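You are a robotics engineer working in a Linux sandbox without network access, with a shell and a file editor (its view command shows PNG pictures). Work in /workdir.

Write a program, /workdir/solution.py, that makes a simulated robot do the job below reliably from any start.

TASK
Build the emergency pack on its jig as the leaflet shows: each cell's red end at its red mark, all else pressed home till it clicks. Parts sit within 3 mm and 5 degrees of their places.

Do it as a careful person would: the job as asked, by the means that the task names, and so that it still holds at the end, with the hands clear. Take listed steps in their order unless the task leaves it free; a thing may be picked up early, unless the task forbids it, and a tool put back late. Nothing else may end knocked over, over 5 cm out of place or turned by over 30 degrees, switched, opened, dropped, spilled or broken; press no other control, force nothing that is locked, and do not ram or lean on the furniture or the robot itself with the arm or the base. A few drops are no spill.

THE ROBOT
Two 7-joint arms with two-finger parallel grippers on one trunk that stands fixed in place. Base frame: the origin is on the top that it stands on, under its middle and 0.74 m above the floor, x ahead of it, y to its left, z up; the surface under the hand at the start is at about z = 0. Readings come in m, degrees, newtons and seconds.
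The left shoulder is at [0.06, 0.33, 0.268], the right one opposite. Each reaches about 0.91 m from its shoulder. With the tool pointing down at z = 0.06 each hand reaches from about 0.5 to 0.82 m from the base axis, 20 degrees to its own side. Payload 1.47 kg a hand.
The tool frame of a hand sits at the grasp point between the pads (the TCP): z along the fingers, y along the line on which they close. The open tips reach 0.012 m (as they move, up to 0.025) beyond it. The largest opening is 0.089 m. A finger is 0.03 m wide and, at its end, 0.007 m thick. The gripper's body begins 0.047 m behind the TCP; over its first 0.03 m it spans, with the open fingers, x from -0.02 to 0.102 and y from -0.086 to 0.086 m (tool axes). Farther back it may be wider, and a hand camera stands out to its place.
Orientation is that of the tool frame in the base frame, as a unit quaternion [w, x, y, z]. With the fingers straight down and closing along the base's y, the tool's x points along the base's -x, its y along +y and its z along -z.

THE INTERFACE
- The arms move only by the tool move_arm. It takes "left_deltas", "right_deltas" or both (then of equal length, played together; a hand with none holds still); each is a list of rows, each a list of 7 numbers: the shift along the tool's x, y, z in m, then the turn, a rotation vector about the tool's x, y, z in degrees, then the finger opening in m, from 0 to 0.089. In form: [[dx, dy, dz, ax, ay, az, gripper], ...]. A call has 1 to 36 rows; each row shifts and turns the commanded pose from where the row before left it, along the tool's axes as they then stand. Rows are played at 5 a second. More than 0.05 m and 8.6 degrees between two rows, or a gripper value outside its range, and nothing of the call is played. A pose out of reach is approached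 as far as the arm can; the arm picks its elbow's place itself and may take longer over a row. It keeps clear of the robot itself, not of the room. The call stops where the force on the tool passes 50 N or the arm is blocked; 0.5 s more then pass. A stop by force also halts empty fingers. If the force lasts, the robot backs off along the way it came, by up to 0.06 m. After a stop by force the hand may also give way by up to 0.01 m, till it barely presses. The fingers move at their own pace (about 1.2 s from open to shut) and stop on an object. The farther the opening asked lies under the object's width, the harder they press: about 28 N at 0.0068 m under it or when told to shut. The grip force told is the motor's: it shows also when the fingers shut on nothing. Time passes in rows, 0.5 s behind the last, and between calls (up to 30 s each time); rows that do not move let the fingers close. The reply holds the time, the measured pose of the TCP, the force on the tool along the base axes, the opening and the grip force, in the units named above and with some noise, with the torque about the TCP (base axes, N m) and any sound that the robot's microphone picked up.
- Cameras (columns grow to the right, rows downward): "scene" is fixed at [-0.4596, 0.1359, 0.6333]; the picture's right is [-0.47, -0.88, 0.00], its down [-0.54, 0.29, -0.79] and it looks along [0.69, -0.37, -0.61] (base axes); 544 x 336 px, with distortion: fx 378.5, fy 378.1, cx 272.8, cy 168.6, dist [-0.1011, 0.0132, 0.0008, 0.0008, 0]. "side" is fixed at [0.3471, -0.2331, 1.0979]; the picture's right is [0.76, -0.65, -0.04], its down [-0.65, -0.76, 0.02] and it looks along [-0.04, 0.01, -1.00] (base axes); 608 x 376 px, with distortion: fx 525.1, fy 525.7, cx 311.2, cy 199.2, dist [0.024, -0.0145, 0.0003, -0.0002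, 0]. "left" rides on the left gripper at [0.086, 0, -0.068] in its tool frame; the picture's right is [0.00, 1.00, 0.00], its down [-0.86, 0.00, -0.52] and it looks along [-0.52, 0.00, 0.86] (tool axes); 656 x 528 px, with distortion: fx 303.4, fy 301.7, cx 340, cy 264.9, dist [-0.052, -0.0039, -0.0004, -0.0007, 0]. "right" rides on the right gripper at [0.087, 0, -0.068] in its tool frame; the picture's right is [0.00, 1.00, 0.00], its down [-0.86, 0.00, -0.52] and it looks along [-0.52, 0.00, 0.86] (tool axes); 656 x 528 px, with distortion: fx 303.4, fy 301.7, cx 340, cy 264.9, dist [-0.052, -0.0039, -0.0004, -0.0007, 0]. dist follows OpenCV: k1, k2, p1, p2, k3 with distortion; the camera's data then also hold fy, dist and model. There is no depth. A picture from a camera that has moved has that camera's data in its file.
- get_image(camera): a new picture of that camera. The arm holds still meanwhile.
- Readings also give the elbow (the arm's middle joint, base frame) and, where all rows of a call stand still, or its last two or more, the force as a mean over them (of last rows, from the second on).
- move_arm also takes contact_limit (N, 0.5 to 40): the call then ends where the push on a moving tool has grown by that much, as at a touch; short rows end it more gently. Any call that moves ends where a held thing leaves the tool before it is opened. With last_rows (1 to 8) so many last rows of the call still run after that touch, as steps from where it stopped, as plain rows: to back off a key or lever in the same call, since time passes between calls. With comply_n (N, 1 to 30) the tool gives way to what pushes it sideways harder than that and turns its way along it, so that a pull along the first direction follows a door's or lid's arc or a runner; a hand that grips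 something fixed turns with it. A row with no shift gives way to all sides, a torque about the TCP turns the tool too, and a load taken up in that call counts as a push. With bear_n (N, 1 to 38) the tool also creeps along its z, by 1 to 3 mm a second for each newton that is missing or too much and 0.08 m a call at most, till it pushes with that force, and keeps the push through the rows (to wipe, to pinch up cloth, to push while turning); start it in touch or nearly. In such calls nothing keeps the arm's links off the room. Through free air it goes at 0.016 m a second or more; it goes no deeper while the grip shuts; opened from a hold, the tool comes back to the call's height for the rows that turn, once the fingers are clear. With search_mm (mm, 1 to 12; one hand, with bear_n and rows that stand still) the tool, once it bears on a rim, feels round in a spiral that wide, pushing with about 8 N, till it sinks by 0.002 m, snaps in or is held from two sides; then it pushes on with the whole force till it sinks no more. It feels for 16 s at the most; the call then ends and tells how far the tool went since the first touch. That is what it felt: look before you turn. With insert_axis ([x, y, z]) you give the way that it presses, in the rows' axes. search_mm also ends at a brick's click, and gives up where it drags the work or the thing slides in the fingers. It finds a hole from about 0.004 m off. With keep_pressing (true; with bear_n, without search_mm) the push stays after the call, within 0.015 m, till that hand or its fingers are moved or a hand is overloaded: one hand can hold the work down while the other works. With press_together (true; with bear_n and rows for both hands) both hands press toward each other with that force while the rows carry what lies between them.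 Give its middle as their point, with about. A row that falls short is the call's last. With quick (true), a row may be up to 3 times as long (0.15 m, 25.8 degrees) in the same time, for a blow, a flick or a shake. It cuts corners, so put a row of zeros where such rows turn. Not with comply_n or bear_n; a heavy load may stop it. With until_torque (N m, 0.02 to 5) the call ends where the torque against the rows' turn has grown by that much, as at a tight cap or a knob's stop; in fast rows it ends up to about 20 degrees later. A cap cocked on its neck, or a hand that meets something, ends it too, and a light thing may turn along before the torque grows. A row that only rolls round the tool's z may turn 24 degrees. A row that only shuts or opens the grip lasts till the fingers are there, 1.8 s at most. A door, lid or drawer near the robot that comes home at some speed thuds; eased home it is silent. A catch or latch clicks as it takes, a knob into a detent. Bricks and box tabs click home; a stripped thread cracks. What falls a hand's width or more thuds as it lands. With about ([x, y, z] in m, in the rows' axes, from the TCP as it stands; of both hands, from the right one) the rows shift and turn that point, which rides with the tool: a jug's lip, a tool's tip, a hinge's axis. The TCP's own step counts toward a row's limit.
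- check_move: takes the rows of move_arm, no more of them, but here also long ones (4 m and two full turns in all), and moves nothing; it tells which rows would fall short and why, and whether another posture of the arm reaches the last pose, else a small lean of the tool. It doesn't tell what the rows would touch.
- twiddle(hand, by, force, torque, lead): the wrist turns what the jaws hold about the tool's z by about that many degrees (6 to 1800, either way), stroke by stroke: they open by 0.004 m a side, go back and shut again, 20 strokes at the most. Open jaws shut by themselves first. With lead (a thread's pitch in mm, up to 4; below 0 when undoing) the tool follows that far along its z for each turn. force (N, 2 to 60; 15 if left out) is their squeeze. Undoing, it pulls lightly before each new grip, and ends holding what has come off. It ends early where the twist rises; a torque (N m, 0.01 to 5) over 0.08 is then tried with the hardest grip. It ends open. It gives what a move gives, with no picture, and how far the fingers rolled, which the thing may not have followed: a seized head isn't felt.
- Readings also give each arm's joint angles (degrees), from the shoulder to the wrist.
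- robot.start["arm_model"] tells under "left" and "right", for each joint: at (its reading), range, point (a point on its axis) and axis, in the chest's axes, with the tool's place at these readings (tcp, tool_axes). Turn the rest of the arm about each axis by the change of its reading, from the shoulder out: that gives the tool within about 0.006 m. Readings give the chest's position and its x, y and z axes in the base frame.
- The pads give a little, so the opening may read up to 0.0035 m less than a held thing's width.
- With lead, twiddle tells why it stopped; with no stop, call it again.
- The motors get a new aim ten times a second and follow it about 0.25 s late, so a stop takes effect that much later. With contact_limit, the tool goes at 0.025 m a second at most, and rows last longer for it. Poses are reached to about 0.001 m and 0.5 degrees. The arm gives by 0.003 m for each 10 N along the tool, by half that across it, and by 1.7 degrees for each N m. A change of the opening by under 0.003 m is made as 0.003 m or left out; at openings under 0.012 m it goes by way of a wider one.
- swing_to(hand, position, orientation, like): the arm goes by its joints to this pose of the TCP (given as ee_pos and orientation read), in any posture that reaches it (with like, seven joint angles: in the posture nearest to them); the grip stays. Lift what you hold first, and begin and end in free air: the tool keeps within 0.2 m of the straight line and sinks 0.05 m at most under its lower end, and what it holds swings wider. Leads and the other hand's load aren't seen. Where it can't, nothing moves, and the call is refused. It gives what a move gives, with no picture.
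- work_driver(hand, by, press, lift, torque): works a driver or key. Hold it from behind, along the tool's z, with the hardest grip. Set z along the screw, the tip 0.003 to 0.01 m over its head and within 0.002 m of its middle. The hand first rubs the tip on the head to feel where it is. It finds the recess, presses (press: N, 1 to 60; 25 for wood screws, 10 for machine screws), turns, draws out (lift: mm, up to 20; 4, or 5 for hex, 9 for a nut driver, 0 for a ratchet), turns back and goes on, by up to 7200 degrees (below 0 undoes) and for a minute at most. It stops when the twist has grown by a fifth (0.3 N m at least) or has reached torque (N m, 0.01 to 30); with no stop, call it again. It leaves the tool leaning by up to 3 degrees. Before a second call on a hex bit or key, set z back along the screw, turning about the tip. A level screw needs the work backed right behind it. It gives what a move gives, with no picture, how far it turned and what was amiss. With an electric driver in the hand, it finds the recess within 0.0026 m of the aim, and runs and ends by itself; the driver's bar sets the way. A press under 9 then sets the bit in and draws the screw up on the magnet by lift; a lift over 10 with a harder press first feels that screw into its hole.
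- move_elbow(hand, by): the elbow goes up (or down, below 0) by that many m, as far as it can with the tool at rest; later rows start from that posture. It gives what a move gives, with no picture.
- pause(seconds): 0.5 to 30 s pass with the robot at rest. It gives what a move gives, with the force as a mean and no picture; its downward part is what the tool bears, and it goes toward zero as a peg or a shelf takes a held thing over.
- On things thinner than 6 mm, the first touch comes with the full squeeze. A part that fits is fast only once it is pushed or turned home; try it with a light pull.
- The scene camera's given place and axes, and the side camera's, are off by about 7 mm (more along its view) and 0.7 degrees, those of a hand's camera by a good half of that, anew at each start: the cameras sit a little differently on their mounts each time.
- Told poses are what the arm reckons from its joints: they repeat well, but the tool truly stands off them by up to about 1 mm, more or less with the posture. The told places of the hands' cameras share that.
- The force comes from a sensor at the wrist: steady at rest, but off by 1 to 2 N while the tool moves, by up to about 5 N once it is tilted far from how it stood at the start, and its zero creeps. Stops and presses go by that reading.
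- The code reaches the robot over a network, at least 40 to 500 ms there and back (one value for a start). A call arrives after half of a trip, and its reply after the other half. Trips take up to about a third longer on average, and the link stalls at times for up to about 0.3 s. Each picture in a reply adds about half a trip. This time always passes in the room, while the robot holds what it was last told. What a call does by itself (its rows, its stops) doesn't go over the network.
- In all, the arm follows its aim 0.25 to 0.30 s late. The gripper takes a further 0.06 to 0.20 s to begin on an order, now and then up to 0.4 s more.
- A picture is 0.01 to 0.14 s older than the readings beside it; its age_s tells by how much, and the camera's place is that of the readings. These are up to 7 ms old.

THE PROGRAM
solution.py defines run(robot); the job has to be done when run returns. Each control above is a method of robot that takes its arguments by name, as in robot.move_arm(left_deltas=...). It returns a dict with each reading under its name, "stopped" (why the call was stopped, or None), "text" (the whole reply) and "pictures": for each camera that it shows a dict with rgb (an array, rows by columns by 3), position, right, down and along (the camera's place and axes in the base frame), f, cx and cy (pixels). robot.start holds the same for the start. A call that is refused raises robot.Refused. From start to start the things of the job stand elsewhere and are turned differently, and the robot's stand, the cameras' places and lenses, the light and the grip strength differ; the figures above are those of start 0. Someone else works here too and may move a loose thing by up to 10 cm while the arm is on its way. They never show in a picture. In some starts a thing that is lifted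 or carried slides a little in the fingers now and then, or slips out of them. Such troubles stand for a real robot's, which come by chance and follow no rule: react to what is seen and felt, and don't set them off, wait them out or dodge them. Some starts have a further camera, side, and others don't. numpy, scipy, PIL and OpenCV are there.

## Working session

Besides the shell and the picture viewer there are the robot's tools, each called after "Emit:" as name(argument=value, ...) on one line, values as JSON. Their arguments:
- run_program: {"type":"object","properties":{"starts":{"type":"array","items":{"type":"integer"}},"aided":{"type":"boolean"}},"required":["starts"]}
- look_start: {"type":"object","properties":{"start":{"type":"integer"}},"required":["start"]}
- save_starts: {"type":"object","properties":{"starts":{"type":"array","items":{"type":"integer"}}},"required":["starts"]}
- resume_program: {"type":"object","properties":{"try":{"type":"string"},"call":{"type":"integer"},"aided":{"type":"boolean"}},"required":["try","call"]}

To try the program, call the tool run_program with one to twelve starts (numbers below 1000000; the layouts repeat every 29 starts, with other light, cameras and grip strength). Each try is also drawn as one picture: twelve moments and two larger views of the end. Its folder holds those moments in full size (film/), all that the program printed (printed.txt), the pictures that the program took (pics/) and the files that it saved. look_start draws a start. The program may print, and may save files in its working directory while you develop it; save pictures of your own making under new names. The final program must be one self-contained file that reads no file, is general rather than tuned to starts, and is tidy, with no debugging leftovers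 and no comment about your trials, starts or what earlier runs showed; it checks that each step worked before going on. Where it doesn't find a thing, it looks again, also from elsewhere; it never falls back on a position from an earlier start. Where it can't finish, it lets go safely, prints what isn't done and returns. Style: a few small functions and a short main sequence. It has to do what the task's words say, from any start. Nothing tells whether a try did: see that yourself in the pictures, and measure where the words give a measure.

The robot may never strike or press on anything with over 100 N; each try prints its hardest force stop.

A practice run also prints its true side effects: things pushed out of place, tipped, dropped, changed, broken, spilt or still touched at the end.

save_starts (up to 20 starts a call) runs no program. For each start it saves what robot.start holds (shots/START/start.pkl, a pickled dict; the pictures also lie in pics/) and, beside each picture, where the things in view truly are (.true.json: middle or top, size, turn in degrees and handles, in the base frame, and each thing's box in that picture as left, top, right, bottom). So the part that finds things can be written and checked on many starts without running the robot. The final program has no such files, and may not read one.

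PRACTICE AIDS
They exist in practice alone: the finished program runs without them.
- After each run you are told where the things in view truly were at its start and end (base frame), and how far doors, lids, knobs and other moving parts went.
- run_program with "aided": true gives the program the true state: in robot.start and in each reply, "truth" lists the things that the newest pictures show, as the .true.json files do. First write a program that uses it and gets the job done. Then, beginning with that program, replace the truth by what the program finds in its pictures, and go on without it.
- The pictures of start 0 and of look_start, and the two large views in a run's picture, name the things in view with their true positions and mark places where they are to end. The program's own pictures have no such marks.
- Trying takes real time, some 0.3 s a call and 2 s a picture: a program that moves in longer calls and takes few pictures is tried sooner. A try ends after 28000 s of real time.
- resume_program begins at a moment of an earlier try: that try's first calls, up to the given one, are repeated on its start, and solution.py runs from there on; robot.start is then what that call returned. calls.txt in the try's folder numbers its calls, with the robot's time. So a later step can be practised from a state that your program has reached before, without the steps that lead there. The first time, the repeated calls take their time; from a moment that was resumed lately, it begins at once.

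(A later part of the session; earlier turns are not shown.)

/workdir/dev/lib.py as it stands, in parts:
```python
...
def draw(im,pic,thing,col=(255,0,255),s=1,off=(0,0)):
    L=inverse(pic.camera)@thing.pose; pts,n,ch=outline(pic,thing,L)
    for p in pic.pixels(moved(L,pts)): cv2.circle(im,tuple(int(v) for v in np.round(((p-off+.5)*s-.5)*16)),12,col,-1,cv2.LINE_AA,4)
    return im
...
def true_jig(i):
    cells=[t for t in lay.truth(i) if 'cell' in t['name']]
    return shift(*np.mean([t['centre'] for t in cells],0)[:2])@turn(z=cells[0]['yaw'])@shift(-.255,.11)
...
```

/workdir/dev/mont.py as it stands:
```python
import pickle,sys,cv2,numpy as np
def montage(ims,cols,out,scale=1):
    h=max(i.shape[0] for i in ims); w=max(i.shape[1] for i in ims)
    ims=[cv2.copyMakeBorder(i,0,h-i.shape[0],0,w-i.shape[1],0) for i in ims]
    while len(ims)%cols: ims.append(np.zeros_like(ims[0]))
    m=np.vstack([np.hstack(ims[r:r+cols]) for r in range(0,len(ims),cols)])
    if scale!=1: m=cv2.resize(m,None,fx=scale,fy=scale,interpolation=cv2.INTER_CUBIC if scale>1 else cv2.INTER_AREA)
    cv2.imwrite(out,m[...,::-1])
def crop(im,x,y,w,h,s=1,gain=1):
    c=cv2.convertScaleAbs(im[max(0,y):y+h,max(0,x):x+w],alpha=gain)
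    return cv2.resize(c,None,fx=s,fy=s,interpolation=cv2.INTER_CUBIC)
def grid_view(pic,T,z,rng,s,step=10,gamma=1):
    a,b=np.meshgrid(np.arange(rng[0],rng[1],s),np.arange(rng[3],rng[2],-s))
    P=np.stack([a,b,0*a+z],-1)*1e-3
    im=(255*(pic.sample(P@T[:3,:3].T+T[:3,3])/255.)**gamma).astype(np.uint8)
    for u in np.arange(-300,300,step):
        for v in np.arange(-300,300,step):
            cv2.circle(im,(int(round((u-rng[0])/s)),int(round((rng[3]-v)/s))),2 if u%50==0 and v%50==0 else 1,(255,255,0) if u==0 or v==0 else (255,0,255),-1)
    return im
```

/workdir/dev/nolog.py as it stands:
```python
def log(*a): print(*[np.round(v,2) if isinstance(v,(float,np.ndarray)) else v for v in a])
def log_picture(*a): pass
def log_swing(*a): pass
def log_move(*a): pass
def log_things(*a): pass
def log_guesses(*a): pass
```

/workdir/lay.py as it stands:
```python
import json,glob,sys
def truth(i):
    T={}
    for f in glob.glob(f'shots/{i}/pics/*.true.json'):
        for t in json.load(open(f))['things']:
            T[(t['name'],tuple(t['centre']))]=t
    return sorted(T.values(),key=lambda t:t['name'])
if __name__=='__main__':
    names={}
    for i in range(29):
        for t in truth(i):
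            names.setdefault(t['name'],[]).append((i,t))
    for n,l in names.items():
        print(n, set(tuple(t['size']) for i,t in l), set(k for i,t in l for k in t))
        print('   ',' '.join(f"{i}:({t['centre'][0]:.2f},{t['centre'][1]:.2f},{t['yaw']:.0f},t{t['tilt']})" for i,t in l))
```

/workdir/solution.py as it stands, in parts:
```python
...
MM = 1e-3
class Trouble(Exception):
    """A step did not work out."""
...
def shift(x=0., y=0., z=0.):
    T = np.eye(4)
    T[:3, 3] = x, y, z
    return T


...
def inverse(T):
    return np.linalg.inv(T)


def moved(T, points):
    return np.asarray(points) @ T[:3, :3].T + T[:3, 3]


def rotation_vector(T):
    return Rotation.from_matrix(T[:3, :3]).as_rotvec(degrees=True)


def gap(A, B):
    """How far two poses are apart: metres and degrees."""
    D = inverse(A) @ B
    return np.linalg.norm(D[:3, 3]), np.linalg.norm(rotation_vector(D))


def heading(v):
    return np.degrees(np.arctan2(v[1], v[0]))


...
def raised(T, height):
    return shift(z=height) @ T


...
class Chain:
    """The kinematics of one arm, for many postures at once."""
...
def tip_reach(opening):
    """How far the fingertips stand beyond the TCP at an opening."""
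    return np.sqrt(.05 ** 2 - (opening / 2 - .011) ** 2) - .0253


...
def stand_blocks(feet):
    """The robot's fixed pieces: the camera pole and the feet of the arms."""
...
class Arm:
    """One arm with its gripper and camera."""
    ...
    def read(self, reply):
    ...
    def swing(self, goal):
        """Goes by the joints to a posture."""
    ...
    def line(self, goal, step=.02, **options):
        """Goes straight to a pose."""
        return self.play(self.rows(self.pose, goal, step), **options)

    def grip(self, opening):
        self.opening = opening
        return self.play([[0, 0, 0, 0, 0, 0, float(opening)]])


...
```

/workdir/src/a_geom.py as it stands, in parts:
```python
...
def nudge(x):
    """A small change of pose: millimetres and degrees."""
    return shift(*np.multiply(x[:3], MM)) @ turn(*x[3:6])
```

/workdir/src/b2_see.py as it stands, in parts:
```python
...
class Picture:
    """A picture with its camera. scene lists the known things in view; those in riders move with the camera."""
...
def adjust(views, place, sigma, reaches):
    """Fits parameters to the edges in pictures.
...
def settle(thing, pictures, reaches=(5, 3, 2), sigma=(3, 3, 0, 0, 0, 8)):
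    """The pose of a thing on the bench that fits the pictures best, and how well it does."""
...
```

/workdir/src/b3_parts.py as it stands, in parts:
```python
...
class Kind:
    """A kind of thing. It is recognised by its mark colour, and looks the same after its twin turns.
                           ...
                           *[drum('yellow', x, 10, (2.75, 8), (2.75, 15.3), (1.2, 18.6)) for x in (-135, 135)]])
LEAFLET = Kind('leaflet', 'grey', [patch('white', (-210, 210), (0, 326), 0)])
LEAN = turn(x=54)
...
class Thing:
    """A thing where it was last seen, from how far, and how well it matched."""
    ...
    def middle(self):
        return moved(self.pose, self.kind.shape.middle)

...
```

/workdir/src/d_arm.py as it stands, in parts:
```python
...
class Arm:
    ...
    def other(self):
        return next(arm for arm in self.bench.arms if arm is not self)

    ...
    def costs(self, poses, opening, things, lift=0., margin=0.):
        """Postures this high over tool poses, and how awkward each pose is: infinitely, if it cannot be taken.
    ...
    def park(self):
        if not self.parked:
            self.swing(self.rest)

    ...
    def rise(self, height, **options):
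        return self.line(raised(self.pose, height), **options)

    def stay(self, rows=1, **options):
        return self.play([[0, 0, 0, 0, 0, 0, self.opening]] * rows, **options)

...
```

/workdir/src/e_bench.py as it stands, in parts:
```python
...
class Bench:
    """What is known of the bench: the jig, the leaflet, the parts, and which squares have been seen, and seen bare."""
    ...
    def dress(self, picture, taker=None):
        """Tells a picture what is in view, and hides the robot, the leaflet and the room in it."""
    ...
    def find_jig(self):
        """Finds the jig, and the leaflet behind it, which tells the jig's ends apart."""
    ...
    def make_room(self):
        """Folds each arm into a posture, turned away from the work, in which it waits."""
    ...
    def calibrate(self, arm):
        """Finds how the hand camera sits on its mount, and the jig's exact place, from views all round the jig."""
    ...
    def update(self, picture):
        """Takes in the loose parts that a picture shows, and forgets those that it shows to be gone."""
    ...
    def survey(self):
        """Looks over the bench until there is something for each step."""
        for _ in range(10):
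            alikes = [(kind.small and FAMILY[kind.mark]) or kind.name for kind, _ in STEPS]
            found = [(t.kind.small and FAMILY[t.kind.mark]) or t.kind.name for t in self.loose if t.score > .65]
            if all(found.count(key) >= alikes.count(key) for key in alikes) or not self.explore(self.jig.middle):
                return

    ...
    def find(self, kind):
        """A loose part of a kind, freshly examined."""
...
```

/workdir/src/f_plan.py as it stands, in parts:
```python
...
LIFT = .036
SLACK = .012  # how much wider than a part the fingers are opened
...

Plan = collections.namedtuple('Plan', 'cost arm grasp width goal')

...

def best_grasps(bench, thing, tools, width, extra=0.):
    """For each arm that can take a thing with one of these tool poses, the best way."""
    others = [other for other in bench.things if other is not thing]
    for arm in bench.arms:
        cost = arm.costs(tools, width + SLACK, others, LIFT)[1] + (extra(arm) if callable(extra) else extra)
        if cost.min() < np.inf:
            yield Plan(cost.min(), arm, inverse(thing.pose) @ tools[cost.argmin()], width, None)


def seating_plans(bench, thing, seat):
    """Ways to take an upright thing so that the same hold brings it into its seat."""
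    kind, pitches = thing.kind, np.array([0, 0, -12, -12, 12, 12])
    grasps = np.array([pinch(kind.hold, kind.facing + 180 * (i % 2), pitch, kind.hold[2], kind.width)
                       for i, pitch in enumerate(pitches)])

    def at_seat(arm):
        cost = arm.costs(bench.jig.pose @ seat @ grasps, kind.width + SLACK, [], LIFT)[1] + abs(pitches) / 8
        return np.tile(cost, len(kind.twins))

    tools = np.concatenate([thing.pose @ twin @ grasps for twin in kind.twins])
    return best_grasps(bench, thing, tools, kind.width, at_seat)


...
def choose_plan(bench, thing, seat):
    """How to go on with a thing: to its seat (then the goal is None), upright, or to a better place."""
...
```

View /workdir/start0/pics/000_scene.png

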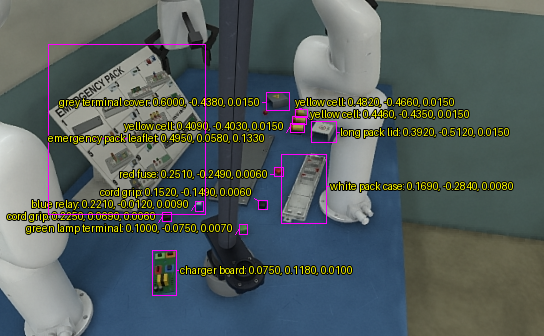

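```bash
cd /workdir; python3 - <<'E'
import re
p='src/f_plan.py'; s=open(p).read()
s=s.replace("Plan = collections.namedtuple('Plan', 'cost arm grasp width goal')","Plan = collections.namedtuple('Plan', 'cost arm pose grasp width goal')")
s=s.replace('''def best_grasps(bench, thing, tools, width, extra=0.):
    """For each arm that can take a thing with one of these tool poses, the best way."""
    others = [other for other in bench.things if other is not thing]
    for arm in bench.arms:
        cost = arm.costs(tools, width + SLACK, others, LIFT)[1] + (extra(arm) if callable(extra) else extra)
        if cost.min() < np.inf:
            yield Plan(cost.min(), arm, inverse(thing.pose) @ tools[cost.argmin()], width, None)
''','''def best_grasps(bench, thing, tools, width, extra=0., twins=(np.eye(4),)):
    """For each arm that can take a thing with one of these tool poses, given for each of its twins, the best way."""
    others = [other for other in bench.things if other is not thing]
    for arm in bench.arms:
        cost = arm.costs(tools, width + SLACK, others, LIFT)[1] + (extra(arm) if callable(extra) else extra)
        if cost.min() < np.inf:
            pose = thing.pose @ twins[cost.argmin() * len(twins) // len(tools)]
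            yield Plan(cost.min(), arm, pose, inverse(pose) @ tools[cost.argmin()], width, None)
''')
s=s.replace("return best_grasps(bench, thing, tools, kind.width, at_seat)","return best_grasps(bench, thing, tools, kind.width, at_seat, kind.twins)")
open(p,'w').write(s)
E
cat > src/g_work.py <<'E'
# ---------------------------------------------------------------- taking, putting and seating

def hover(arm, tool, height):
    """Swings to this height over a tool pose."""
    q, cost = arm.costs([tool], arm.opening, [], height, -1)
    if cost[0] == np.inf:
        raise Trouble(f'the {arm.name} arm cannot reach the place')
    arm.swing(q[0])


def measure_hold(arm, picture, sigma=(1.5, .5, .3, .3, 1.5, .5), reaches=(6, 3, 2)):
    """How the held thing sits in the fingers in a picture, and how well that fits."""
    tool, around = inverse(arm.mount @ arm.correction), shift(z=tip_reach(arm.width) - .006)

    def held(x):
        return around @ nudge(x) @ inverse(around) @ arm.held

    x, support = adjust([(picture, arm.load)], lambda x: [tool @ held(x)], sigma, reaches)
    log('hold', x, support)  #dev
    return held(x), support


def measure_work(bench, picture):
    """Where the jig stands as this picture has it, judged by the jig and by all that is seated on it."""
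    things = [bench.jig, *bench.seated]
    sight = inverse(picture.camera)
    x, support = adjust([(picture, thing) for thing in things],
                        lambda x: [sight @ bench.jig.pose @ nudge(x) @ inverse(bench.jig.pose) @ t.pose for t in things],
                        (1, 1, .6, .15, .15, .3), (6, 3, 2))
    log('work', x, support)  #dev
    return bench.jig.pose @ nudge(x), support


def take(bench, thing, plan):
    """Takes a thing as planned and lifts it."""
    arm, thing.pose = plan.arm, plan.pose
    arm.other.park()
    arm.grip(plan.width + SLACK)
    hover(arm, thing.pose @ plan.grasp, LIFT)
    for _ in range(3):
        before, picture = thing.pose, arm.picture()
        thing.pose, support = settle(thing, [picture], (10, 5, 3, 2), (3, 3, 0, 0, 0, 8 * (len(thing.kind.twins) < 12)))
        log('over', thing.kind.name, np.multiply(gap(before, thing.pose), (1e3, 1)), support)  #dev
        if support < .4:
            thing.sure = False
            raise Trouble(f'the {thing.kind.name} is no longer where it was seen')
        arm.line(raised(thing.pose @ plan.grasp, LIFT - .016))
        if np.linalg.norm(thing.pose[:3, 3] - before[:3, 3]) < 2 * MM:
            break
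    log_truth(bench, thing)  #dev
    if arm.line(thing.pose @ plan.grasp, .004, contact_limit=6)['stopped']:
        raise Trouble(f'the fingers met something on the way to the {thing.kind.name}')
    arm.grip(0)
    if not -4.5 * MM < arm.width - plan.width < 2 * MM:
        raise Trouble(f'the fingers did not close on the {thing.kind.name}')
    arm.load, arm.held = thing, inverse(arm.pose) @ thing.pose
    bench.loose.remove(thing)
    arm.rise(LIFT)


def lower(arm, tool, limit=4):
    """Goes down toward a tool pose, slowly at the end, until something is touched; returns the height left."""
    if not arm.line(raised(tool, 3 * MM), .004, contact_limit=limit + 2)['stopped']:
        arm.line(raised(tool, -2 * MM), .0007, contact_limit=limit)
    return arm.pose[2, 3] - tool[2, 3]


def release(bench, arm):
    """Lets go of the held thing; returns it with the pose it was left in."""
    thing, thing.pose = arm.load, arm.pose @ arm.held
    arm.grip(min(OPEN, arm.width + .008))
    arm.load = None
    return thing


def put(bench, arm, goal):
    """Sets the held thing down on the bench."""
    hover(arm, goal @ inverse(arm.held), LIFT)
    lower(arm, goal @ inverse(arm.held))
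    thing = release(bench, arm)
    thing.sure = False
    bench.loose.append(thing)
    arm.rise(LIFT)


def clicked(reply):
    return 'click' in reply['text'].lower()


def insert(bench, arm, seat):
    """Lines the held part up with its seat and presses it home."""
    kind = arm.load.kind
    top = max(moved(thing.pose, thing.kind.shape.corners)[:, 2].max() for thing in (bench.jig, *bench.seated))
    hover(arm, bench.jig.pose @ seat @ inverse(arm.held), top - seat[2, 3] + .012)
    for height in (kind.entry + 4 * MM, kind.entry + 1.5 * MM):
        picture = arm.picture()
        arm.held, held = measure_hold(arm, picture)
        work, seen = measure_work(bench, picture)
        if held < .3:
            raise Trouble(f'the {kind.name} is not in the fingers as it should be')
        tool = work @ seat @ inverse(arm.held)
        arm.line(raised(tool, arm.pose[2, 3] - tool[2, 3]))
        arm.line(raised(tool, height), .004, contact_limit=5)
        log('aim', (inverse(tool) @ arm.pose)[:3, 3] * 1e3, rotation_vector(inverse(tool) @ arm.pose))  #dev
    arm.line(raised(tool, -2 * MM), .001, contact_limit=3)
    log('touch', (inverse(tool) @ arm.pose)[:3, 3] * 1e3)  #dev
    arm.picture()
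    axis = (-arm.pose[2, :3]).tolist()
    reply = arm.stay(5, bear_n=12, search_mm=2, insert_axis=axis) if arm.pose[2, 3] - tool[2, 3] > kind.entry - MM else None
    for force in (12, 24, 37):
        if reply and clicked(reply):
            break
        reply = arm.stay(6, bear_n=force, insert_axis=axis)
        log('press', force, (inverse(tool) @ arm.pose)[:3, 3] * 1e3)  #dev
    thing = release(bench, arm)
    thing.pose = bench.jig.pose @ seat
    bench.seated.append(thing)
    arm.rise(LIFT)
    arm.picture()
    log_truth(bench, thing)  #dev


def fit_part(bench, kind, seat):
    for _ in range(6):
        thing = bench.find(kind)
        plan = choose_plan(bench, thing, seat)
        log('plan', kind.name, plan.arm.name, plan.cost, 'seat' if plan.goal is None else plan.goal[:3, 3])  #dev
        take(bench, thing, plan)
        if plan.goal is None:
            return insert(bench, plan.arm, seat)
        put(bench, plan.arm, plan.goal)
    raise Trouble(f'the {kind.name} could not be stood up within reach')


def prepare(robot):
    bench = Bench(robot)
    bench.find_jig()
    bench.make_room()
    for arm in bench.arms:
        bench.calibrate(arm)
    bench.survey()
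    return bench


def run(robot):
    bench = prepare(robot)
    for kind, seat in STEPS[len(bench.seated):]:
        log_state(bench)  #dev
        fit_part(bench, kind, seat)
    for arm in bench.arms:
        arm.park()
E
cat > dev/hooks.py <<'E'


# ---------------------------------------------------------------- dev hooks
import pickle, time, base64, zlib, traceback
np.set_printoptions(suppress=True, linewidth=200)
DEV = dict(calls=0, pics=[], states={}, truth=None, t=0., resume=None, stop=99)
ALL = {k.name: k for k in (*KINDS, JIG, LEAFLET)}


def log(*a):
    print(f"[{DEV['calls']}]", *[np.round(v, 2) if isinstance(v, (float, np.ndarray, np.floating)) else v for v in a])


def pack(t):
    return t and (t.kind.name, t.pose.copy(), t.distance, t.score, t.sure)


def unpack(p):
    if p is None:
        return None
    t = Thing(ALL[p[0]], *p[1:4]); t.sure = p[4]
    return t


def dump(bench, grids=True):
    return dict(jig=pack(bench.jig), leaflet=pack(bench.leaflet), loose=[pack(t) for t in bench.loose], seated=[pack(t) for t in bench.seated],
                seen=bench.seen.copy() if grids else None, bare=bench.bare.copy() if grids else None, failures=bench.failures,
                arms=[dict({k: getattr(a, k) for k in ('opening', 'held', 'rest', 'correction', 'mount', 'q', 'pose', 'width', 'chain_data')}, load=pack(a.load)) for a in bench.arms])


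def restore(robot, s):
    bench = Bench.__new__(Bench)
    bench.robot, bench.arms = robot, []
    for name, d in zip(('left', 'right'), s['arms']):
        a = Arm.__new__(Arm); a.__dict__.update(d); a.robot, a.name, a.bench, a.load = robot, name, bench, unpack(d['load'])
        a.chain = Chain(*a.chain_data); bench.arms.append(a)
    bench.stand = stand_blocks([arm.chain.foot for arm in bench.arms])
    bench.grid = np.stack(np.meshgrid(*[np.arange(SQUARE / 2 - half, half, SQUARE) for half in BENCH], [0]), -1)[:, :, 0]
    bench.jig, bench.leaflet, bench.failures, bench.seen, bench.bare = unpack(s['jig']), unpack(s['leaflet']), s['failures'], s['seen'], s['bare']
    bench.loose, bench.seated = [unpack(p) for p in s['loose']], [unpack(p) for p in s['seated']]
    return bench


def log_picture(arm, picture):
    DEV['pics'].append(dict(dump(arm.bench, False), call=DEV['calls'], arm=arm.name))


def log_swing(arm, q, reply):
    if reply['stopped'] or abs(arm.q - q).max() > .06:
        log('SWING', arm.name, np.degrees(arm.q - q), reply['text'][:400])


def notes(reply):
    skip = ('time_s', 'left_', 'right_', 'chest', 'truth')
    return ' | '.join(l for l in reply['text'].split('\n') if l.strip() and not l.startswith(skip))[:420]


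def log_move(arm, rows, options, reply):
    extra = notes(reply)
    log('   ', arm.name[0], len(rows), np.sum(rows, 0)[:3] * 1e3, {k: v for k, v in options.items() if k != 'insert_axis'} or '', 'z', arm.pose[2, 3] * 1e3,
        'F', arm.force, 'w', arm.width * 1e3, reply[arm.name + '_grasp_force'], extra)


def log_things(bench):
    log('things', ' '.join(f"{t.kind.name[:4]}({t.middle[0]*1e3:.0f},{t.middle[1]*1e3:.0f},{t.score:.2f})" for t in bench.loose if not getattr(t, 'told', 0)))
    for t in bench.loose:
        t.told = 1


def log_guesses(guesses):
    log('guess', ' '.join(f"{t.kind.name[:4]}:{t.score:.2f}/{t.pose[2,2]:.0f}/{heading(t.pose[:,2]):.0f}" for t in guesses[:4]))


def log_truth(bench, thing):
    truth = DEV['truth']
    truth = truth.get('things') if isinstance(truth, dict) else truth
    if truth:
        t = min(truth, key=lambda t: np.linalg.norm(np.subtract(t['centre'], thing.middle)))
        log('truth', t['name'], (np.subtract(t['centre'], thing.middle)) * 1e3, 'yaw', t['yaw'], heading(thing.pose[:, 0]), 'tilt', t.get('tilt'))


def log_state(bench):
    DEV['states'][DEV['calls']] = dump(bench)
    log('STATE', len(bench.seated), STEPS[len(bench.seated)][0].name, 't', DEV['t'], 'cpu', time.process_time())
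    if len(bench.seated) >= DEV['stop']:
        raise SystemExit


class Counted:
    def __init__(self, robot):
        self.robot = robot

    def __getattr__(self, name):
        f = getattr(self.robot, name)
        if name in ('start', 'Refused'):
            return f

        def call(**k):
            reply = f(**k)
            DEV['calls'] += 1
            DEV['t'] = reply.get('time_s', DEV['t'])
            DEV['truth'] = reply.get('truth') or DEV['truth']
            return reply
        return call


_run, _prepare, _arm_init = run, prepare, Arm.__init__


def _init(self, robot, name, bench):
    self.chain_data = robot.start['arm_model'][name], np.array(robot.start['chest position'])
    _arm_init(self, robot, name, bench)


Arm.__init__ = _init


def prepare(robot):
    if DEV['resume']:
        DEV['calls'], s = pickle.loads(zlib.decompress(base64.b64decode(DEV['resume'])))
        return restore(robot, s)
    return _prepare(robot)


def run(robot):
    try:
        _run(Counted(robot))
    except SystemExit:
        pass
    except Exception:
        print(traceback.format_exc())
    log('END t', DEV['t'], 'cpu', time.process_time())
    pickle.dump(DEV, open('dev.pkl', 'wb'))
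E
cat > dev/build.py <<'E'
"""build.py [final] [resume=RUN:CALL] [stop=N] [extra=file]"""
import sys,glob,pickle,zlib,base64,re
opts=dict((a.split('=')+[''])[:2] for a in sys.argv[1:])
s=''.join(open(f).read() for f in sorted(glob.glob('/workdir/src/*.py'))).rstrip()+'\n'
if 'final' in opts:
    s=''.join(l for l in s.splitlines(True) if not l.rstrip().endswith('#dev'))
else:
    if 'extra' in opts: s+='\n\n'+open(opts['extra']).read()
    s+=open('/workdir/dev/hooks.py').read()
    if 'resume' in opts:
        r,c=opts['resume'].split(':'); D=pickle.load(open(glob.glob(f'/workdir/runs/{r}*/dev.pkl')[0],'rb'))
        s+=f"\nDEV['resume'] = {base64.b64encode(zlib.compress(pickle.dumps((int(c),D['states'][int(c)]))))!r}\n"
    if 'stop' in opts: s+=f"DEV['stop'] = {opts['stop']}\n"
compile(s,'solution.py','exec')
open('/workdir/solution.py','w').write(s); print(len(s.splitlines()),'lines')
E
cat >> dev/nolog.py <<'E'
def log_truth(*a): pass
def log_state(*a): pass
E
python3 dev/build.py stop=2
```

```text
1605 lines
```

Emit:
run_program(starts=[15], aided=true)

```text
start 15: the program ran to its end; ended at 108 s after 51 calls; force stops 0; side effects: none; picture: runs/009_start15/film.png
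truly, at the start (base frame, m): white pack case middle [0.228, 0.219, 0.008], turned 64.0 degrees; charger board middle [0.416, 0.363, 0.01], turned -123.0 degrees; yellow cell middle [0.237, -0.09, 0.015], turned -95.0 degrees; yellow cell middle [0.232, -0.138, 0.015], turned -95.0 degrees; yellow cell middle [0.228, -0.186, 0.015], turned -95.0 degrees; blue relay middle [0.439, 0.502, 0.009], turned 10.0 degrees; red fuse middle [0.439, 0.063, 0.006], turned 175.0 degrees; orange mains terminal middle [0.439, 0.545, 0.007], turned -109.0 degrees; green lamp terminal middle [0.322, 0.422, 0.007], turned -143.0 degrees; cord grip middle [0.475, 0.203, 0.006], turned 65.0 degrees; cord grip middle [0.491, 0.284, 0.006], turned -13.0 degrees; long pack lid middle [0.425, -0.186, 0.015], turned -76.0 degrees; grey terminal cover middle [0.383, -0.341, 0.015], turned -139.0 degrees; red test button middle [0.174, 0.003, 0.007], turned -29.0 degrees; green charge lens middle [0.488, 0.103, 0.007], turned -65.0 degrees; emergency pack leaflet middle [0.622, 0.142, 0.133], turned -95.0 degrees
truly, at the end (base frame, m): white pack case middle [0.228, 0.219, 0.008], turned 64.0 degrees; charger board middle [0.416, 0.363, 0.01], turned -123.0 degrees; yellow cell middle [0.237, -0.09, 0.015], turned -95.0 degrees; yellow cell middle [0.232, -0.138, 0.015], turned -95.0 degrees; yellow cell middle [0.228, -0.186, 0.015], turned -95.0 degrees; blue relay middle [0.439, 0.502, 0.009], turned 10.0 degrees; red fuse middle [0.439, 0.063, 0.006], turned 175.0 degrees; orange mains terminal middle [0.439, 0.545, 0.007], turned -109.0 degrees; green lamp terminal middle [0.322, 0.422, 0.007], turned -143.0 degrees; cord grip middle [0.475, 0.203, 0.006], turned 65.0 degrees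; cord grip middle [0.491, 0.284, 0.006], turned -13.0 degrees; long pack lid middle [0.425, -0.186, 0.015], turned -76.0 degrees; grey terminal cover middle [0.383, -0.341, 0.015], turned -139.0 degrees; red test button middle [0.174, 0.003, 0.007], turned -29.0 degrees; green charge lens middle [0.488, 0.103, 0.007], turned -65.0 degrees; emergency pack leaflet middle [0.622, 0.142, 0.133], turned -95.0 degrees
[0.0321, 0.2749, 0.559]
right_ee_pos: [0.0541, 0.1017, 0.204]
right_orientation: [-0.044, 0.0, 0.999, 0.001]
right_ft_f
[25] things cell(216,-189,0.75) butt(164,2,0.90) cord(457,191,0.63) cord(341,-339,0.62)
[27] things cell(239,-133,0.77) cell(237,-179,0.76) cell(247,-87,0.71) cove(382,-328,0.58) cord(244,-158,0.52) cord(251,-110,0.50)
[30] things gree(319,431,0.92) butt(425,92,0.73) rela(424,507,0.56)
[32] things boar(424,367,0.57) oran(448,545,0.90) cord(499,291,0.88) gree(334,425,0.87) cord(481,211,0.87) rela(449,503,0.82)
[36] things lid(436,-183,0.56) lens(496,101,0.79) cord(560,-521,0.58)
[38] SWING left [-11.85   0.12  11.89  -0.09  -0.22   0.08   0.07] time_s: 83.9
left_ee_pos: [0.1, -0.091, 0.1961]
left_orientation: [-0.045, 0.862, -0.499, -0.075]
left_ft_force: [0.2, 0.0, 0.3]
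left_moment: [-0.01, 0.05, 0.01]
left_opening: 0.0888
left_grasp_force: 0.0
left_joint angles: [70.8, 0.3, 11.9, 120.6, 3.9, 68.5, 20.9]
left_elbow: [0.0672, 0.2772, 0.5611]
right_ee_pos: [0.4096, -0.3593, 0.4136]
right_orientation: [0.001, 0.999, -0.044, 0.0]
right_ft_f
[39] things cell(234,-92,0.74) butt(174,-1,0.88) lens(323,406,0.79) rela(436,484,0.62) cord(166,303,0.55)
[42] things oran(432,550,0.95) rela(432,509,0.88)
[42] STATE 0 case t 90.1 cpu 13.19
[44] things case(233,212,0.56) butt(186,20,0.88)
[44] plan case right 0.84 seat
[47]     r 1 [0. 0. 0.]  z 413.7 F [ 0.2 -0.2  0. ] w 64.0 0.1 right joints allow a turn about the tool's z of: [250.0, -250.0]
[48] SWING right [-7.26  0.06  7.7   0.1  -0.65 -0.01  0.42] time_s: 104.8
left_ee_pos: [0.2082, 0.6478, 0.4132]
left_orientation: [0.0, 0.844, 0.536, 0.001]
left_ft_force: [0.1, -0.1, 0.0]
left_moment: [0.02, 0.03, 0.0]
left_opening: 0.0888
left_grasp_force: 0.0
left_joint angles: [-63.5, -22.3, -1.1, 108.3, -0.4, 93.8, 0.3]
left_elbow: [0.0311, 0.2751, 0.559]
right_ee_pos: [0.4757, -0.0519, 0.2641]
right_orientation: [0.001, 0.967, 0.256, -0.001]
right_ft
[50] over case [3.79 1.32] 0.22
Traceback (most recent call last):
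  File "solution.py", line 1598, in run
    _run(Counted(robot))
    ~~~~^^^^^^^^^^^^^^^^
  File "solution.py", line 1469, in run
    fit_part(bench, kind, seat)
    ~~~~~~~~^^^^^^^^^^^^^^^^^^^
  File "solution.py", line 1448, in fit_part
    take(bench, thing, plan)
    ~~~~^^^^^^^^^^^^^^^^^^^^
  File "solution.py", line 1366, in take
    raise Trouble(f'the {thing.kind.name} is no longer where it was seen')
<run_path>.Trouble: the case is no longer where it was seen

[50] END t 107.0 cpu 13.98
```

```bash
cd /workdir; sed -i 's/np.degrees(arm.q - q), reply\[.text.\]\[:400\])/np.degrees(arm.q - q), reply["stopped"])/; s/abs(arm.q - q).max() > .06/abs(arm.q - q).max() > .3/' dev/hooks.py; grep -v '^left_\|^right_' runs/009_start15/printed.txt | cut -c1-260 | head -50; ls runs/009_start15 runs/009_start15/pics; cat runs/009_start15/pics/001*.json | head -30
```

```text
[0] leaflet 1.16 [1.16, 0.16]
[13] calibrated left [17.79  0.86  0.    0.    0.   -0.72  0.18 -5.78  7.75  0.33 -0.8   0.54] 0.76
[13] things butt(435,60,1.03) cord(471,194,0.90) cord(487,273,0.89) lens(481,97,0.88) lens(326,401,0.82) rela(438,478,0.71) cord(387,307,0.51)
[13] things cell(229,-95,0.53) cord(475,197,1.03) butt(439,62,1.03) cord(492,275,0.94) lens(332,410,0.87) butt(188,10,0.75) cord(223,44,0.63) cord(251,-67,0.58)
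[13] things lens(482,111,0.86) cord(204,-52,0.56)
[13] things cord(476,270,0.74) rela(430,476,0.74) cord(471,351,0.71)
[13] leaflet [   2.24   -4.07    0.   1000.  ] 0.6
[23] calibrated right [15.69  0.23  0.    0.    0.   -0.29  7.48 -7.71 13.11 -0.53 -1.21  0.96] 0.75
[23] things case(241,218,0.58) butt(435,58,1.03) lens(481,96,0.81)
[23] things 
[23] things butt(435,73,0.93) lens(482,108,0.88) cord(378,-108,0.51)
[23] things cord(418,-99,0.51)
[23] leaflet [   2.09    1.13    0.   1000.  ] 0.55
[24] SWING right [-10.58  -0.08  10.28   0.06   1.34   0.04  -0.94] time_s: 52.9
[25] things cell(216,-189,0.75) butt(164,2,0.90) cord(457,191,0.63) cord(341,-339,0.62)
[27] things cell(239,-133,0.77) cell(237,-179,0.76) cell(247,-87,0.71) cove(382,-328,0.58) cord(244,-158,0.52) cord(251,-110,0.50)
[30] things gree(319,431,0.92) butt(425,92,0.73) rela(424,507,0.56)
[32] things boar(424,367,0.57) oran(448,545,0.90) cord(499,291,0.88) gree(334,425,0.87) cord(481,211,0.87) rela(449,503,0.82)
[36] things lid(436,-183,0.56) lens(496,101,0.79) cord(560,-521,0.58)
[38] SWING left [-11.85   0.12  11.89  -0.09  -0.22   0.08   0.07] time_s: 83.9
[39] things cell(234,-92,0.74) butt(174,-1,0.88) lens(323,406,0.79) rela(436,484,0.62) cord(166,303,0.55)
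[42] things oran(432,550,0.95) rela(432,509,0.88)
[42] STATE 0 case t 90.1 cpu 13.19
[44] things case(233,212,0.56) butt(186,20,0.88)
[44] plan case right 0.84 seat
[47]     r 1 [0. 0. 0.]  z 413.7 F [ 0.2 -0.2  0. ] w 64.0 0.1 right joints allow a turn about the tool's z of: [250.0, -250.0]
[48] SWING right [-7.26  0.06  7.7   0.1  -0.65 -0.01  0.42] time_s: 104.8
[50] over case [3.79 1.32] 0.22
Traceback (most recent call last):
  File "solution.py", line 1598, in run
    _run(Counted(robot))
    ~~~~^^^^^^^^^^^^^^^^
  File "solution.py", line 1469, in run
    fit_part(bench, kind, seat)
    ~~~~~~~~^^^^^^^^^^^^^^^^^^^
  File "solution.py", line 1448, in fit_part
    take(bench, thing, plan)
    ~~~~^^^^^^^^^^^^^^^^^^^^
  File "solution.py", line 1366, in take
    raise Trouble(f'the {thing.kind.name} is no longer where it was seen')
<run_path>.Trouble: the case is no longer where it was seen

[50] END t 107.0 cpu 13.98
runs/009_start15:
calls.txt
dev.pkl
film
film.png
pics
printed.txt
solution.py

runs/009_start15/pics:
000_left.json
000_left.png
000_right.json
000_right.png
000_scene.json
000_scene.png
000_side.json
000_side.png
009_left.json
009_left.png
012_left.json
012_left.png
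014_left.json
014_left.png
017_left.json
017_left.png
023_right.json
023_right.png
025_right.json
025_right.png
028_right.json
028_right.png
030_right.json
030_right.png
033_right.json
033_right.png
035_right.json
035_right.png
039_left.json
039_left.png
042_left.json
042_left.png
047_left.json
047_left.png
052_left.json
052_left.png
056_left.json
056_left.png
059_left.json
059_left.png
067_right.json
067_right.pngcat: 'runs/009_start15/pics/001*.json': No such file or directory
```

View /workdir/runs/009_start15/film.png

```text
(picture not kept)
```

```bash
cd /workdir; cat runs/009_start15/pics/009_left.json; echo; cat >> dev/lib.py <<'E'
_h={}; _src=open('/workdir/dev/hooks.py').read(); exec(_src[:_src.index('def log(')]+_src[_src.index('def pack('):_src.index('def log_picture(')])
class Run:
    def __init__(s,r):
        s.dir=glob.glob(f'/workdir/runs/{int(r):03d}_*')[0]; s.D=pickle.load(open(s.dir+'/dev.pkl','rb'))
        s.files=[f for f in sorted(glob.glob(s.dir+'/pics/*.png')) if not os.path.basename(f).startswith('000')]
        s.files.sort(key=lambda f:int(os.path.basename(f).split('_')[0])); s.files=s.files[-len(s.D['pics']):]
        s.calls=[p['call'] for p in s.D['pics']]
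    def data(s,call):
        f=s.files[s.calls.index(call)]; d=json.load(open(f[:-4]+'.json')); d['rgb']=cv2.imread(f)[...,::-1].copy(); return d
    def get(s,call,dress=True):
        st=s.D['pics'][s.calls.index(call)]; B=restore(None,st); arm=B.arms[st['arm']=='right']
        B.seen,B.bare=np.zeros((2,*B.grid.shape[:2]),bool)
        pic=Picture(s.data(call),arm.correction)
        if dress: B.dress(pic,arm)
        return B,arm,pic
def full(pic,things,s=1):
    im=cv2.resize(pic.rgb.clip(0,255).astype(np.uint8),None,fx=s,fy=s,interpolation=cv2.INTER_CUBIC)
    for t,c in zip(things,[(255,0,255),(0,255,255),(255,255,0)]*9): draw(im,pic,t,c,s)
    return im
E
cat > /tmp/t.py <<'E'
from lib import *
R=Run(9); print(R.calls, len(R.files))
ims=[]
for c in R.calls[:4]:
    B,arm,pic=R.get(c); ims.append(full(pic,[B.jig,B.leaflet])); print(B.jig.pose[:3,3],heading(B.jig.pose[:,0]))
print(true_jig(15)[:3,3],heading(true_jig(15)[:,0]))
montage(ims,2,'view/a.png')
E
PYTHONPATH=dev python3 /tmp/t.py
```

```text
{"position": [0.3519, 0.0076, 0.1836], "right": [-0.9851, 0.172, 0.0002], "down": [0.1296, 0.7408, 0.6592], "along": [0.1133, 0.6494, -0.752], "f": 303.4, "cx": 340.0, "cy": 264.9, "fy": 301.7, "dist": [-0.052, -0.0039, -0.0004, -0.0007, 0], "model": "radial", "age_s": 0.025}Traceback (most recent call last):
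  File "/tmp/t.py", line 1, in <module>
    from lib import *
  File "/workdir/dev/lib.py", line 2, in <module>
    from mont import *
  File "/workdir/dev/mont.py", line 1, in <module>
    import pickle,sys,cv2,numpy as np
ModuleNotFoundError: No module named 'cv2'
```

View /workdir/view/a.png

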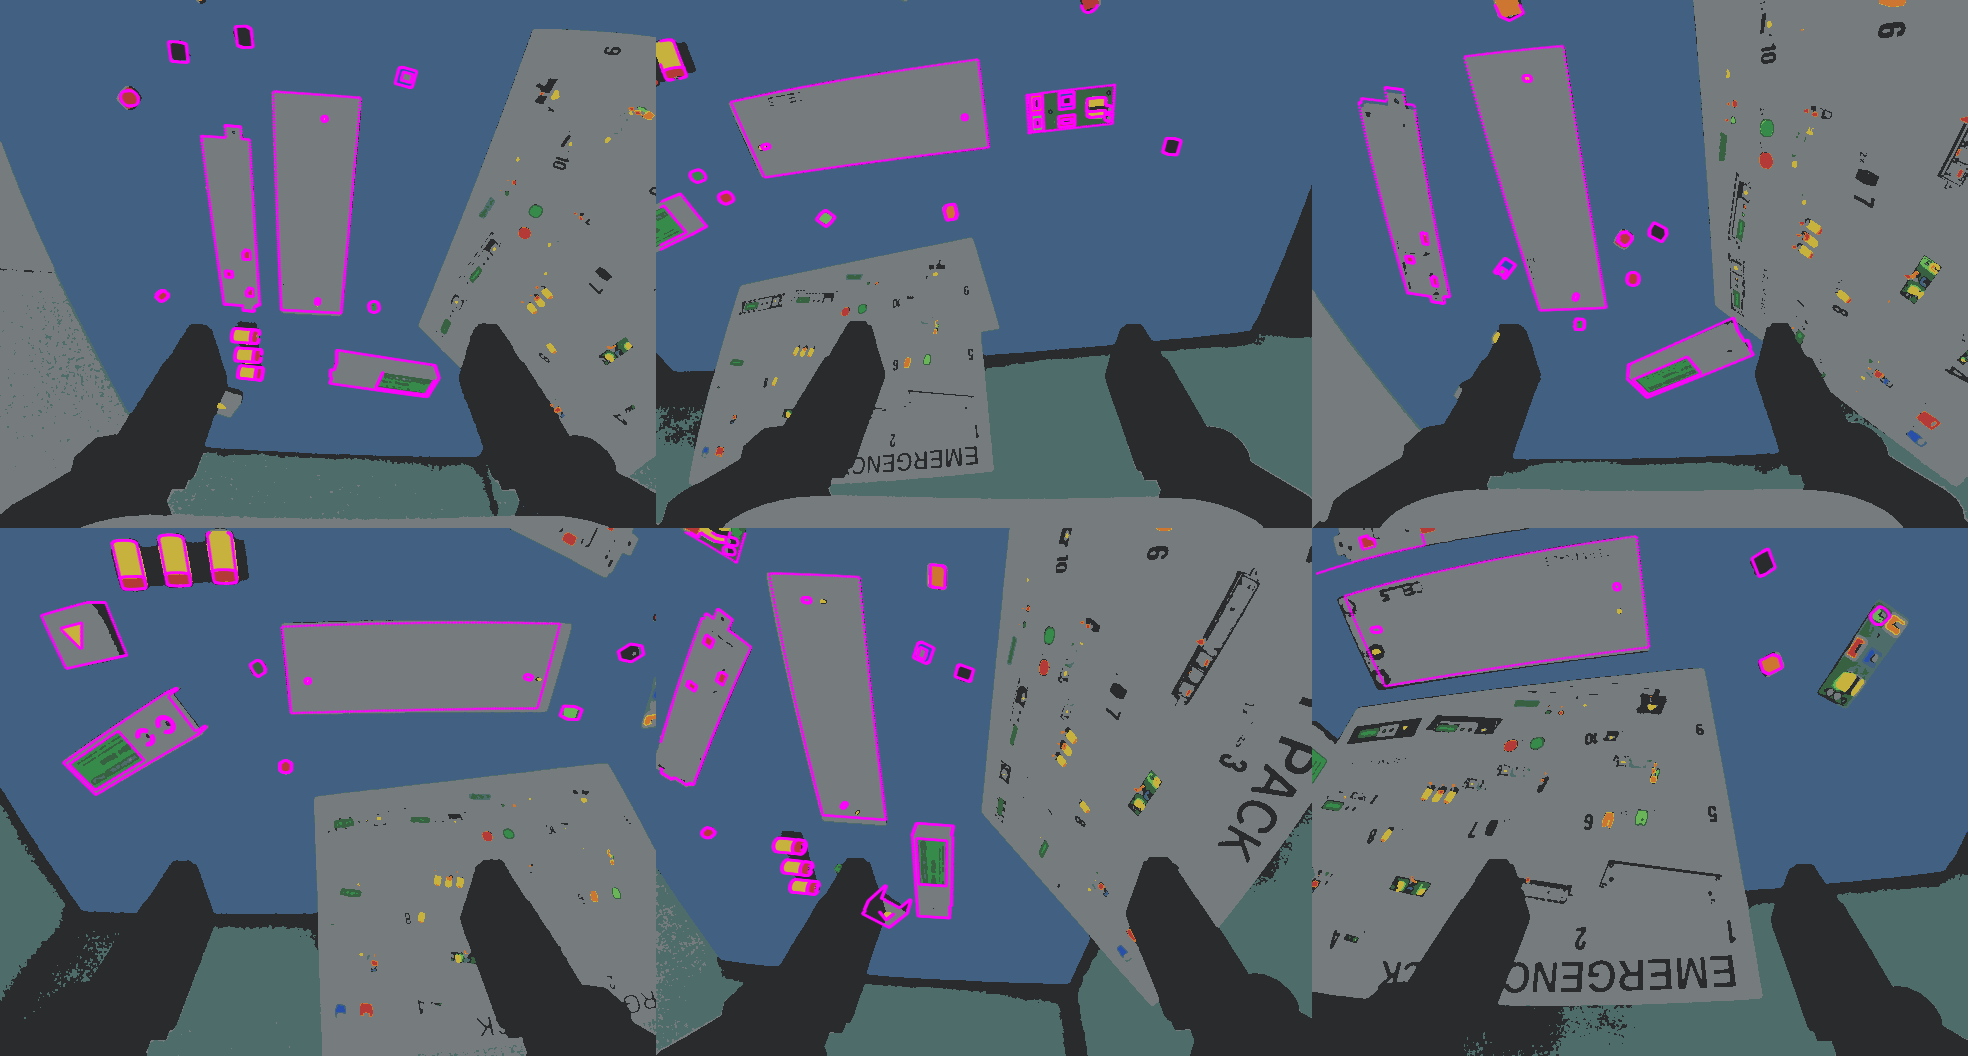

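```bash
cd /workdir; echo $PYTHONPATH; cat > r <<'E'
#!/bin/bash
cd /workdir; cat > /tmp/t_$$.py; OMP_NUM_THREADS=1 PYTHONPATH=$PYTHONPATH:/workdir/dev python3 /tmp/t_$$.py "$@"
E
chmod +x r; ./r < /tmp/t.py
```

```text
[7, 9, 11, 13, 17, 19, 21, 23, 25, 27, 30, 32, 36, 39, 42, 44, 50] 17
[ 0.37020423  0.11517608 -0.00795   ] -94.93358670144623
[ 0.36657896  0.12804257 -0.00795   ] -94.94321046708332
[ 0.36657896  0.12804257 -0.00795   ] -94.94321046708332
[ 0.36657896  0.12804257 -0.00795   ] -94.94321046708332
[0.36413946 0.10644252 0.        ] -95.0
```

View /workdir/view/a.png

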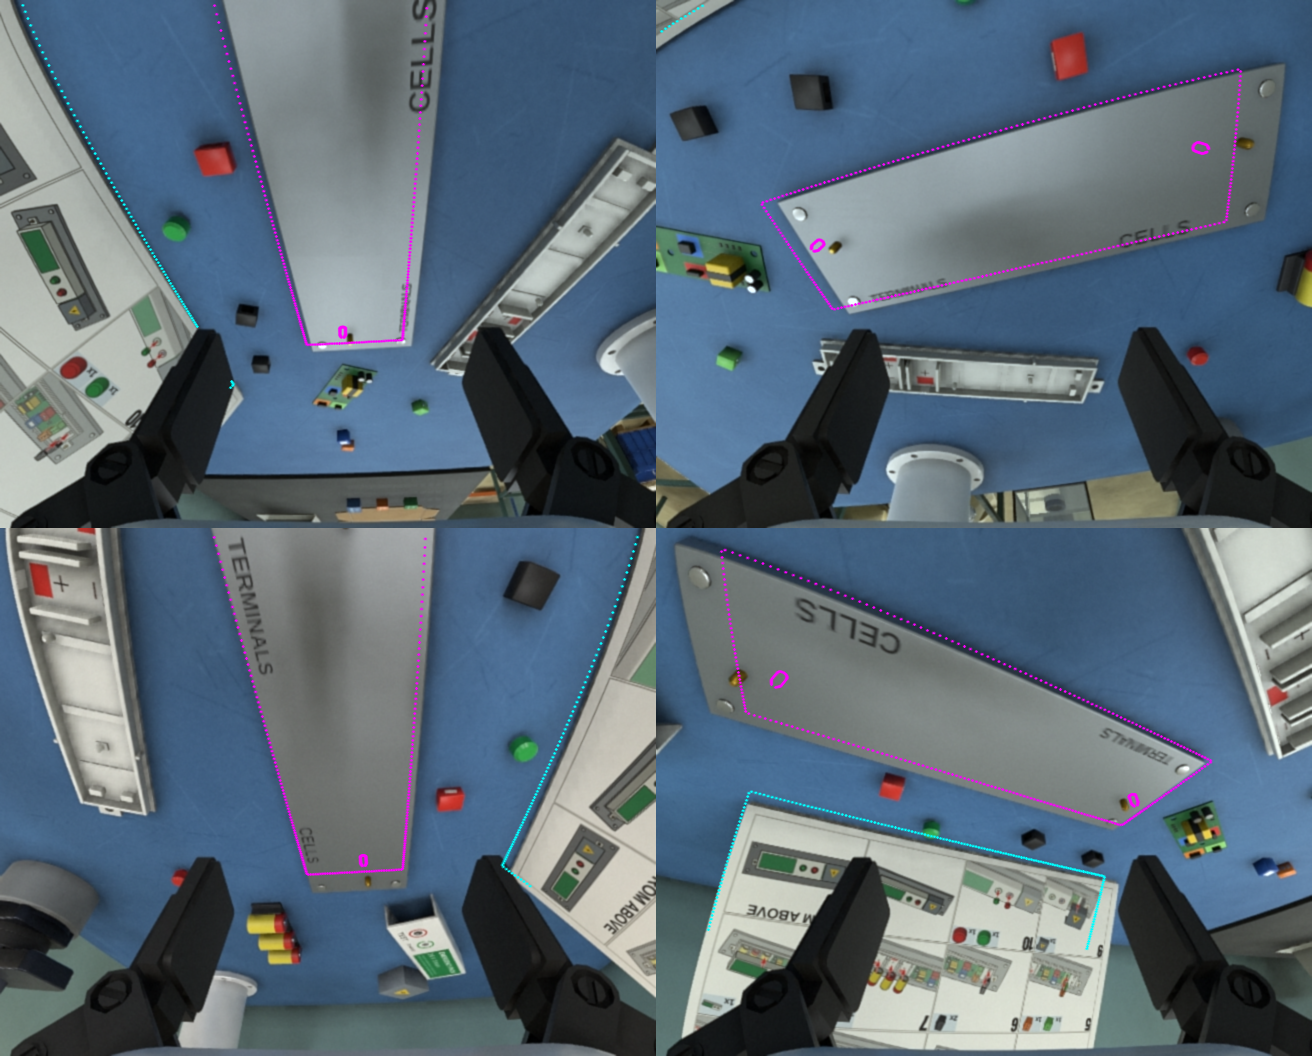

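```bash
cd /workdir; python3 - <<'E'
p='src/b3_parts.py'; s=open(p).read()
s=s.replace("LEAFLET = Kind(","JIG.rests = [np.eye(4)]\nLEAFLET = Kind(")
open(p,'w').write(s)
E
./r <<'E'
from lib import *
R=Run(9)
ims=[]
for cs in (R.calls[:4],R.calls[4:8]):
    B=R.get(cs[0])[0]; jig=B.jig; jig.pose[2,3]=0
    pics=[]
    for c in cs:
        b,arm,p=R.get(c); p.camera=p.told; b.jig.pose=jig.pose; p.scene=[b.leaflet,jig]; pics.append(p)
    jig.pose = settle(jig, pics[:1], (30, 20, 10, 4), (20, 20, 0, 0, 0, 4))[0]
    x, support = adjust([(picture, jig) for picture in pics],
                            lambda x: [inverse(p.told @ nudge(x[6:])) @ jig.pose @ nudge(x) for p in pics],
                            (5, 5, 0, 0, 0, 2, 4, 4, 4, .6, .6, .6), (16, 10, 5, 3, 2))
    jig.pose=jig.pose@nudge(x); print(x.round(2),support,jig.pose[:3,3],heading(jig.pose[:,0]))
    for p in pics: p.camera=p.told@nudge(x[6:]); ims.append(full(p,[jig]))
montage(ims[:2]+ims[5:7],2,'view/a.png',1.4)
E
```

```text
[ 6.44  2.86  0.    0.    0.    0.78 -5.01 -0.78  1.49  0.21  0.64 -0.45] 0.8006607272104997 [0.36551812 0.10951448 0.        ] -94.11568419378563
[ 4.47 -2.84  0.    0.    0.    0.93  3.17 -2.15  7.03 -0.52  0.19 -0.27] 0.8097750239343011 [0.36529074 0.10976955 0.        ] -94.89557087018824
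```

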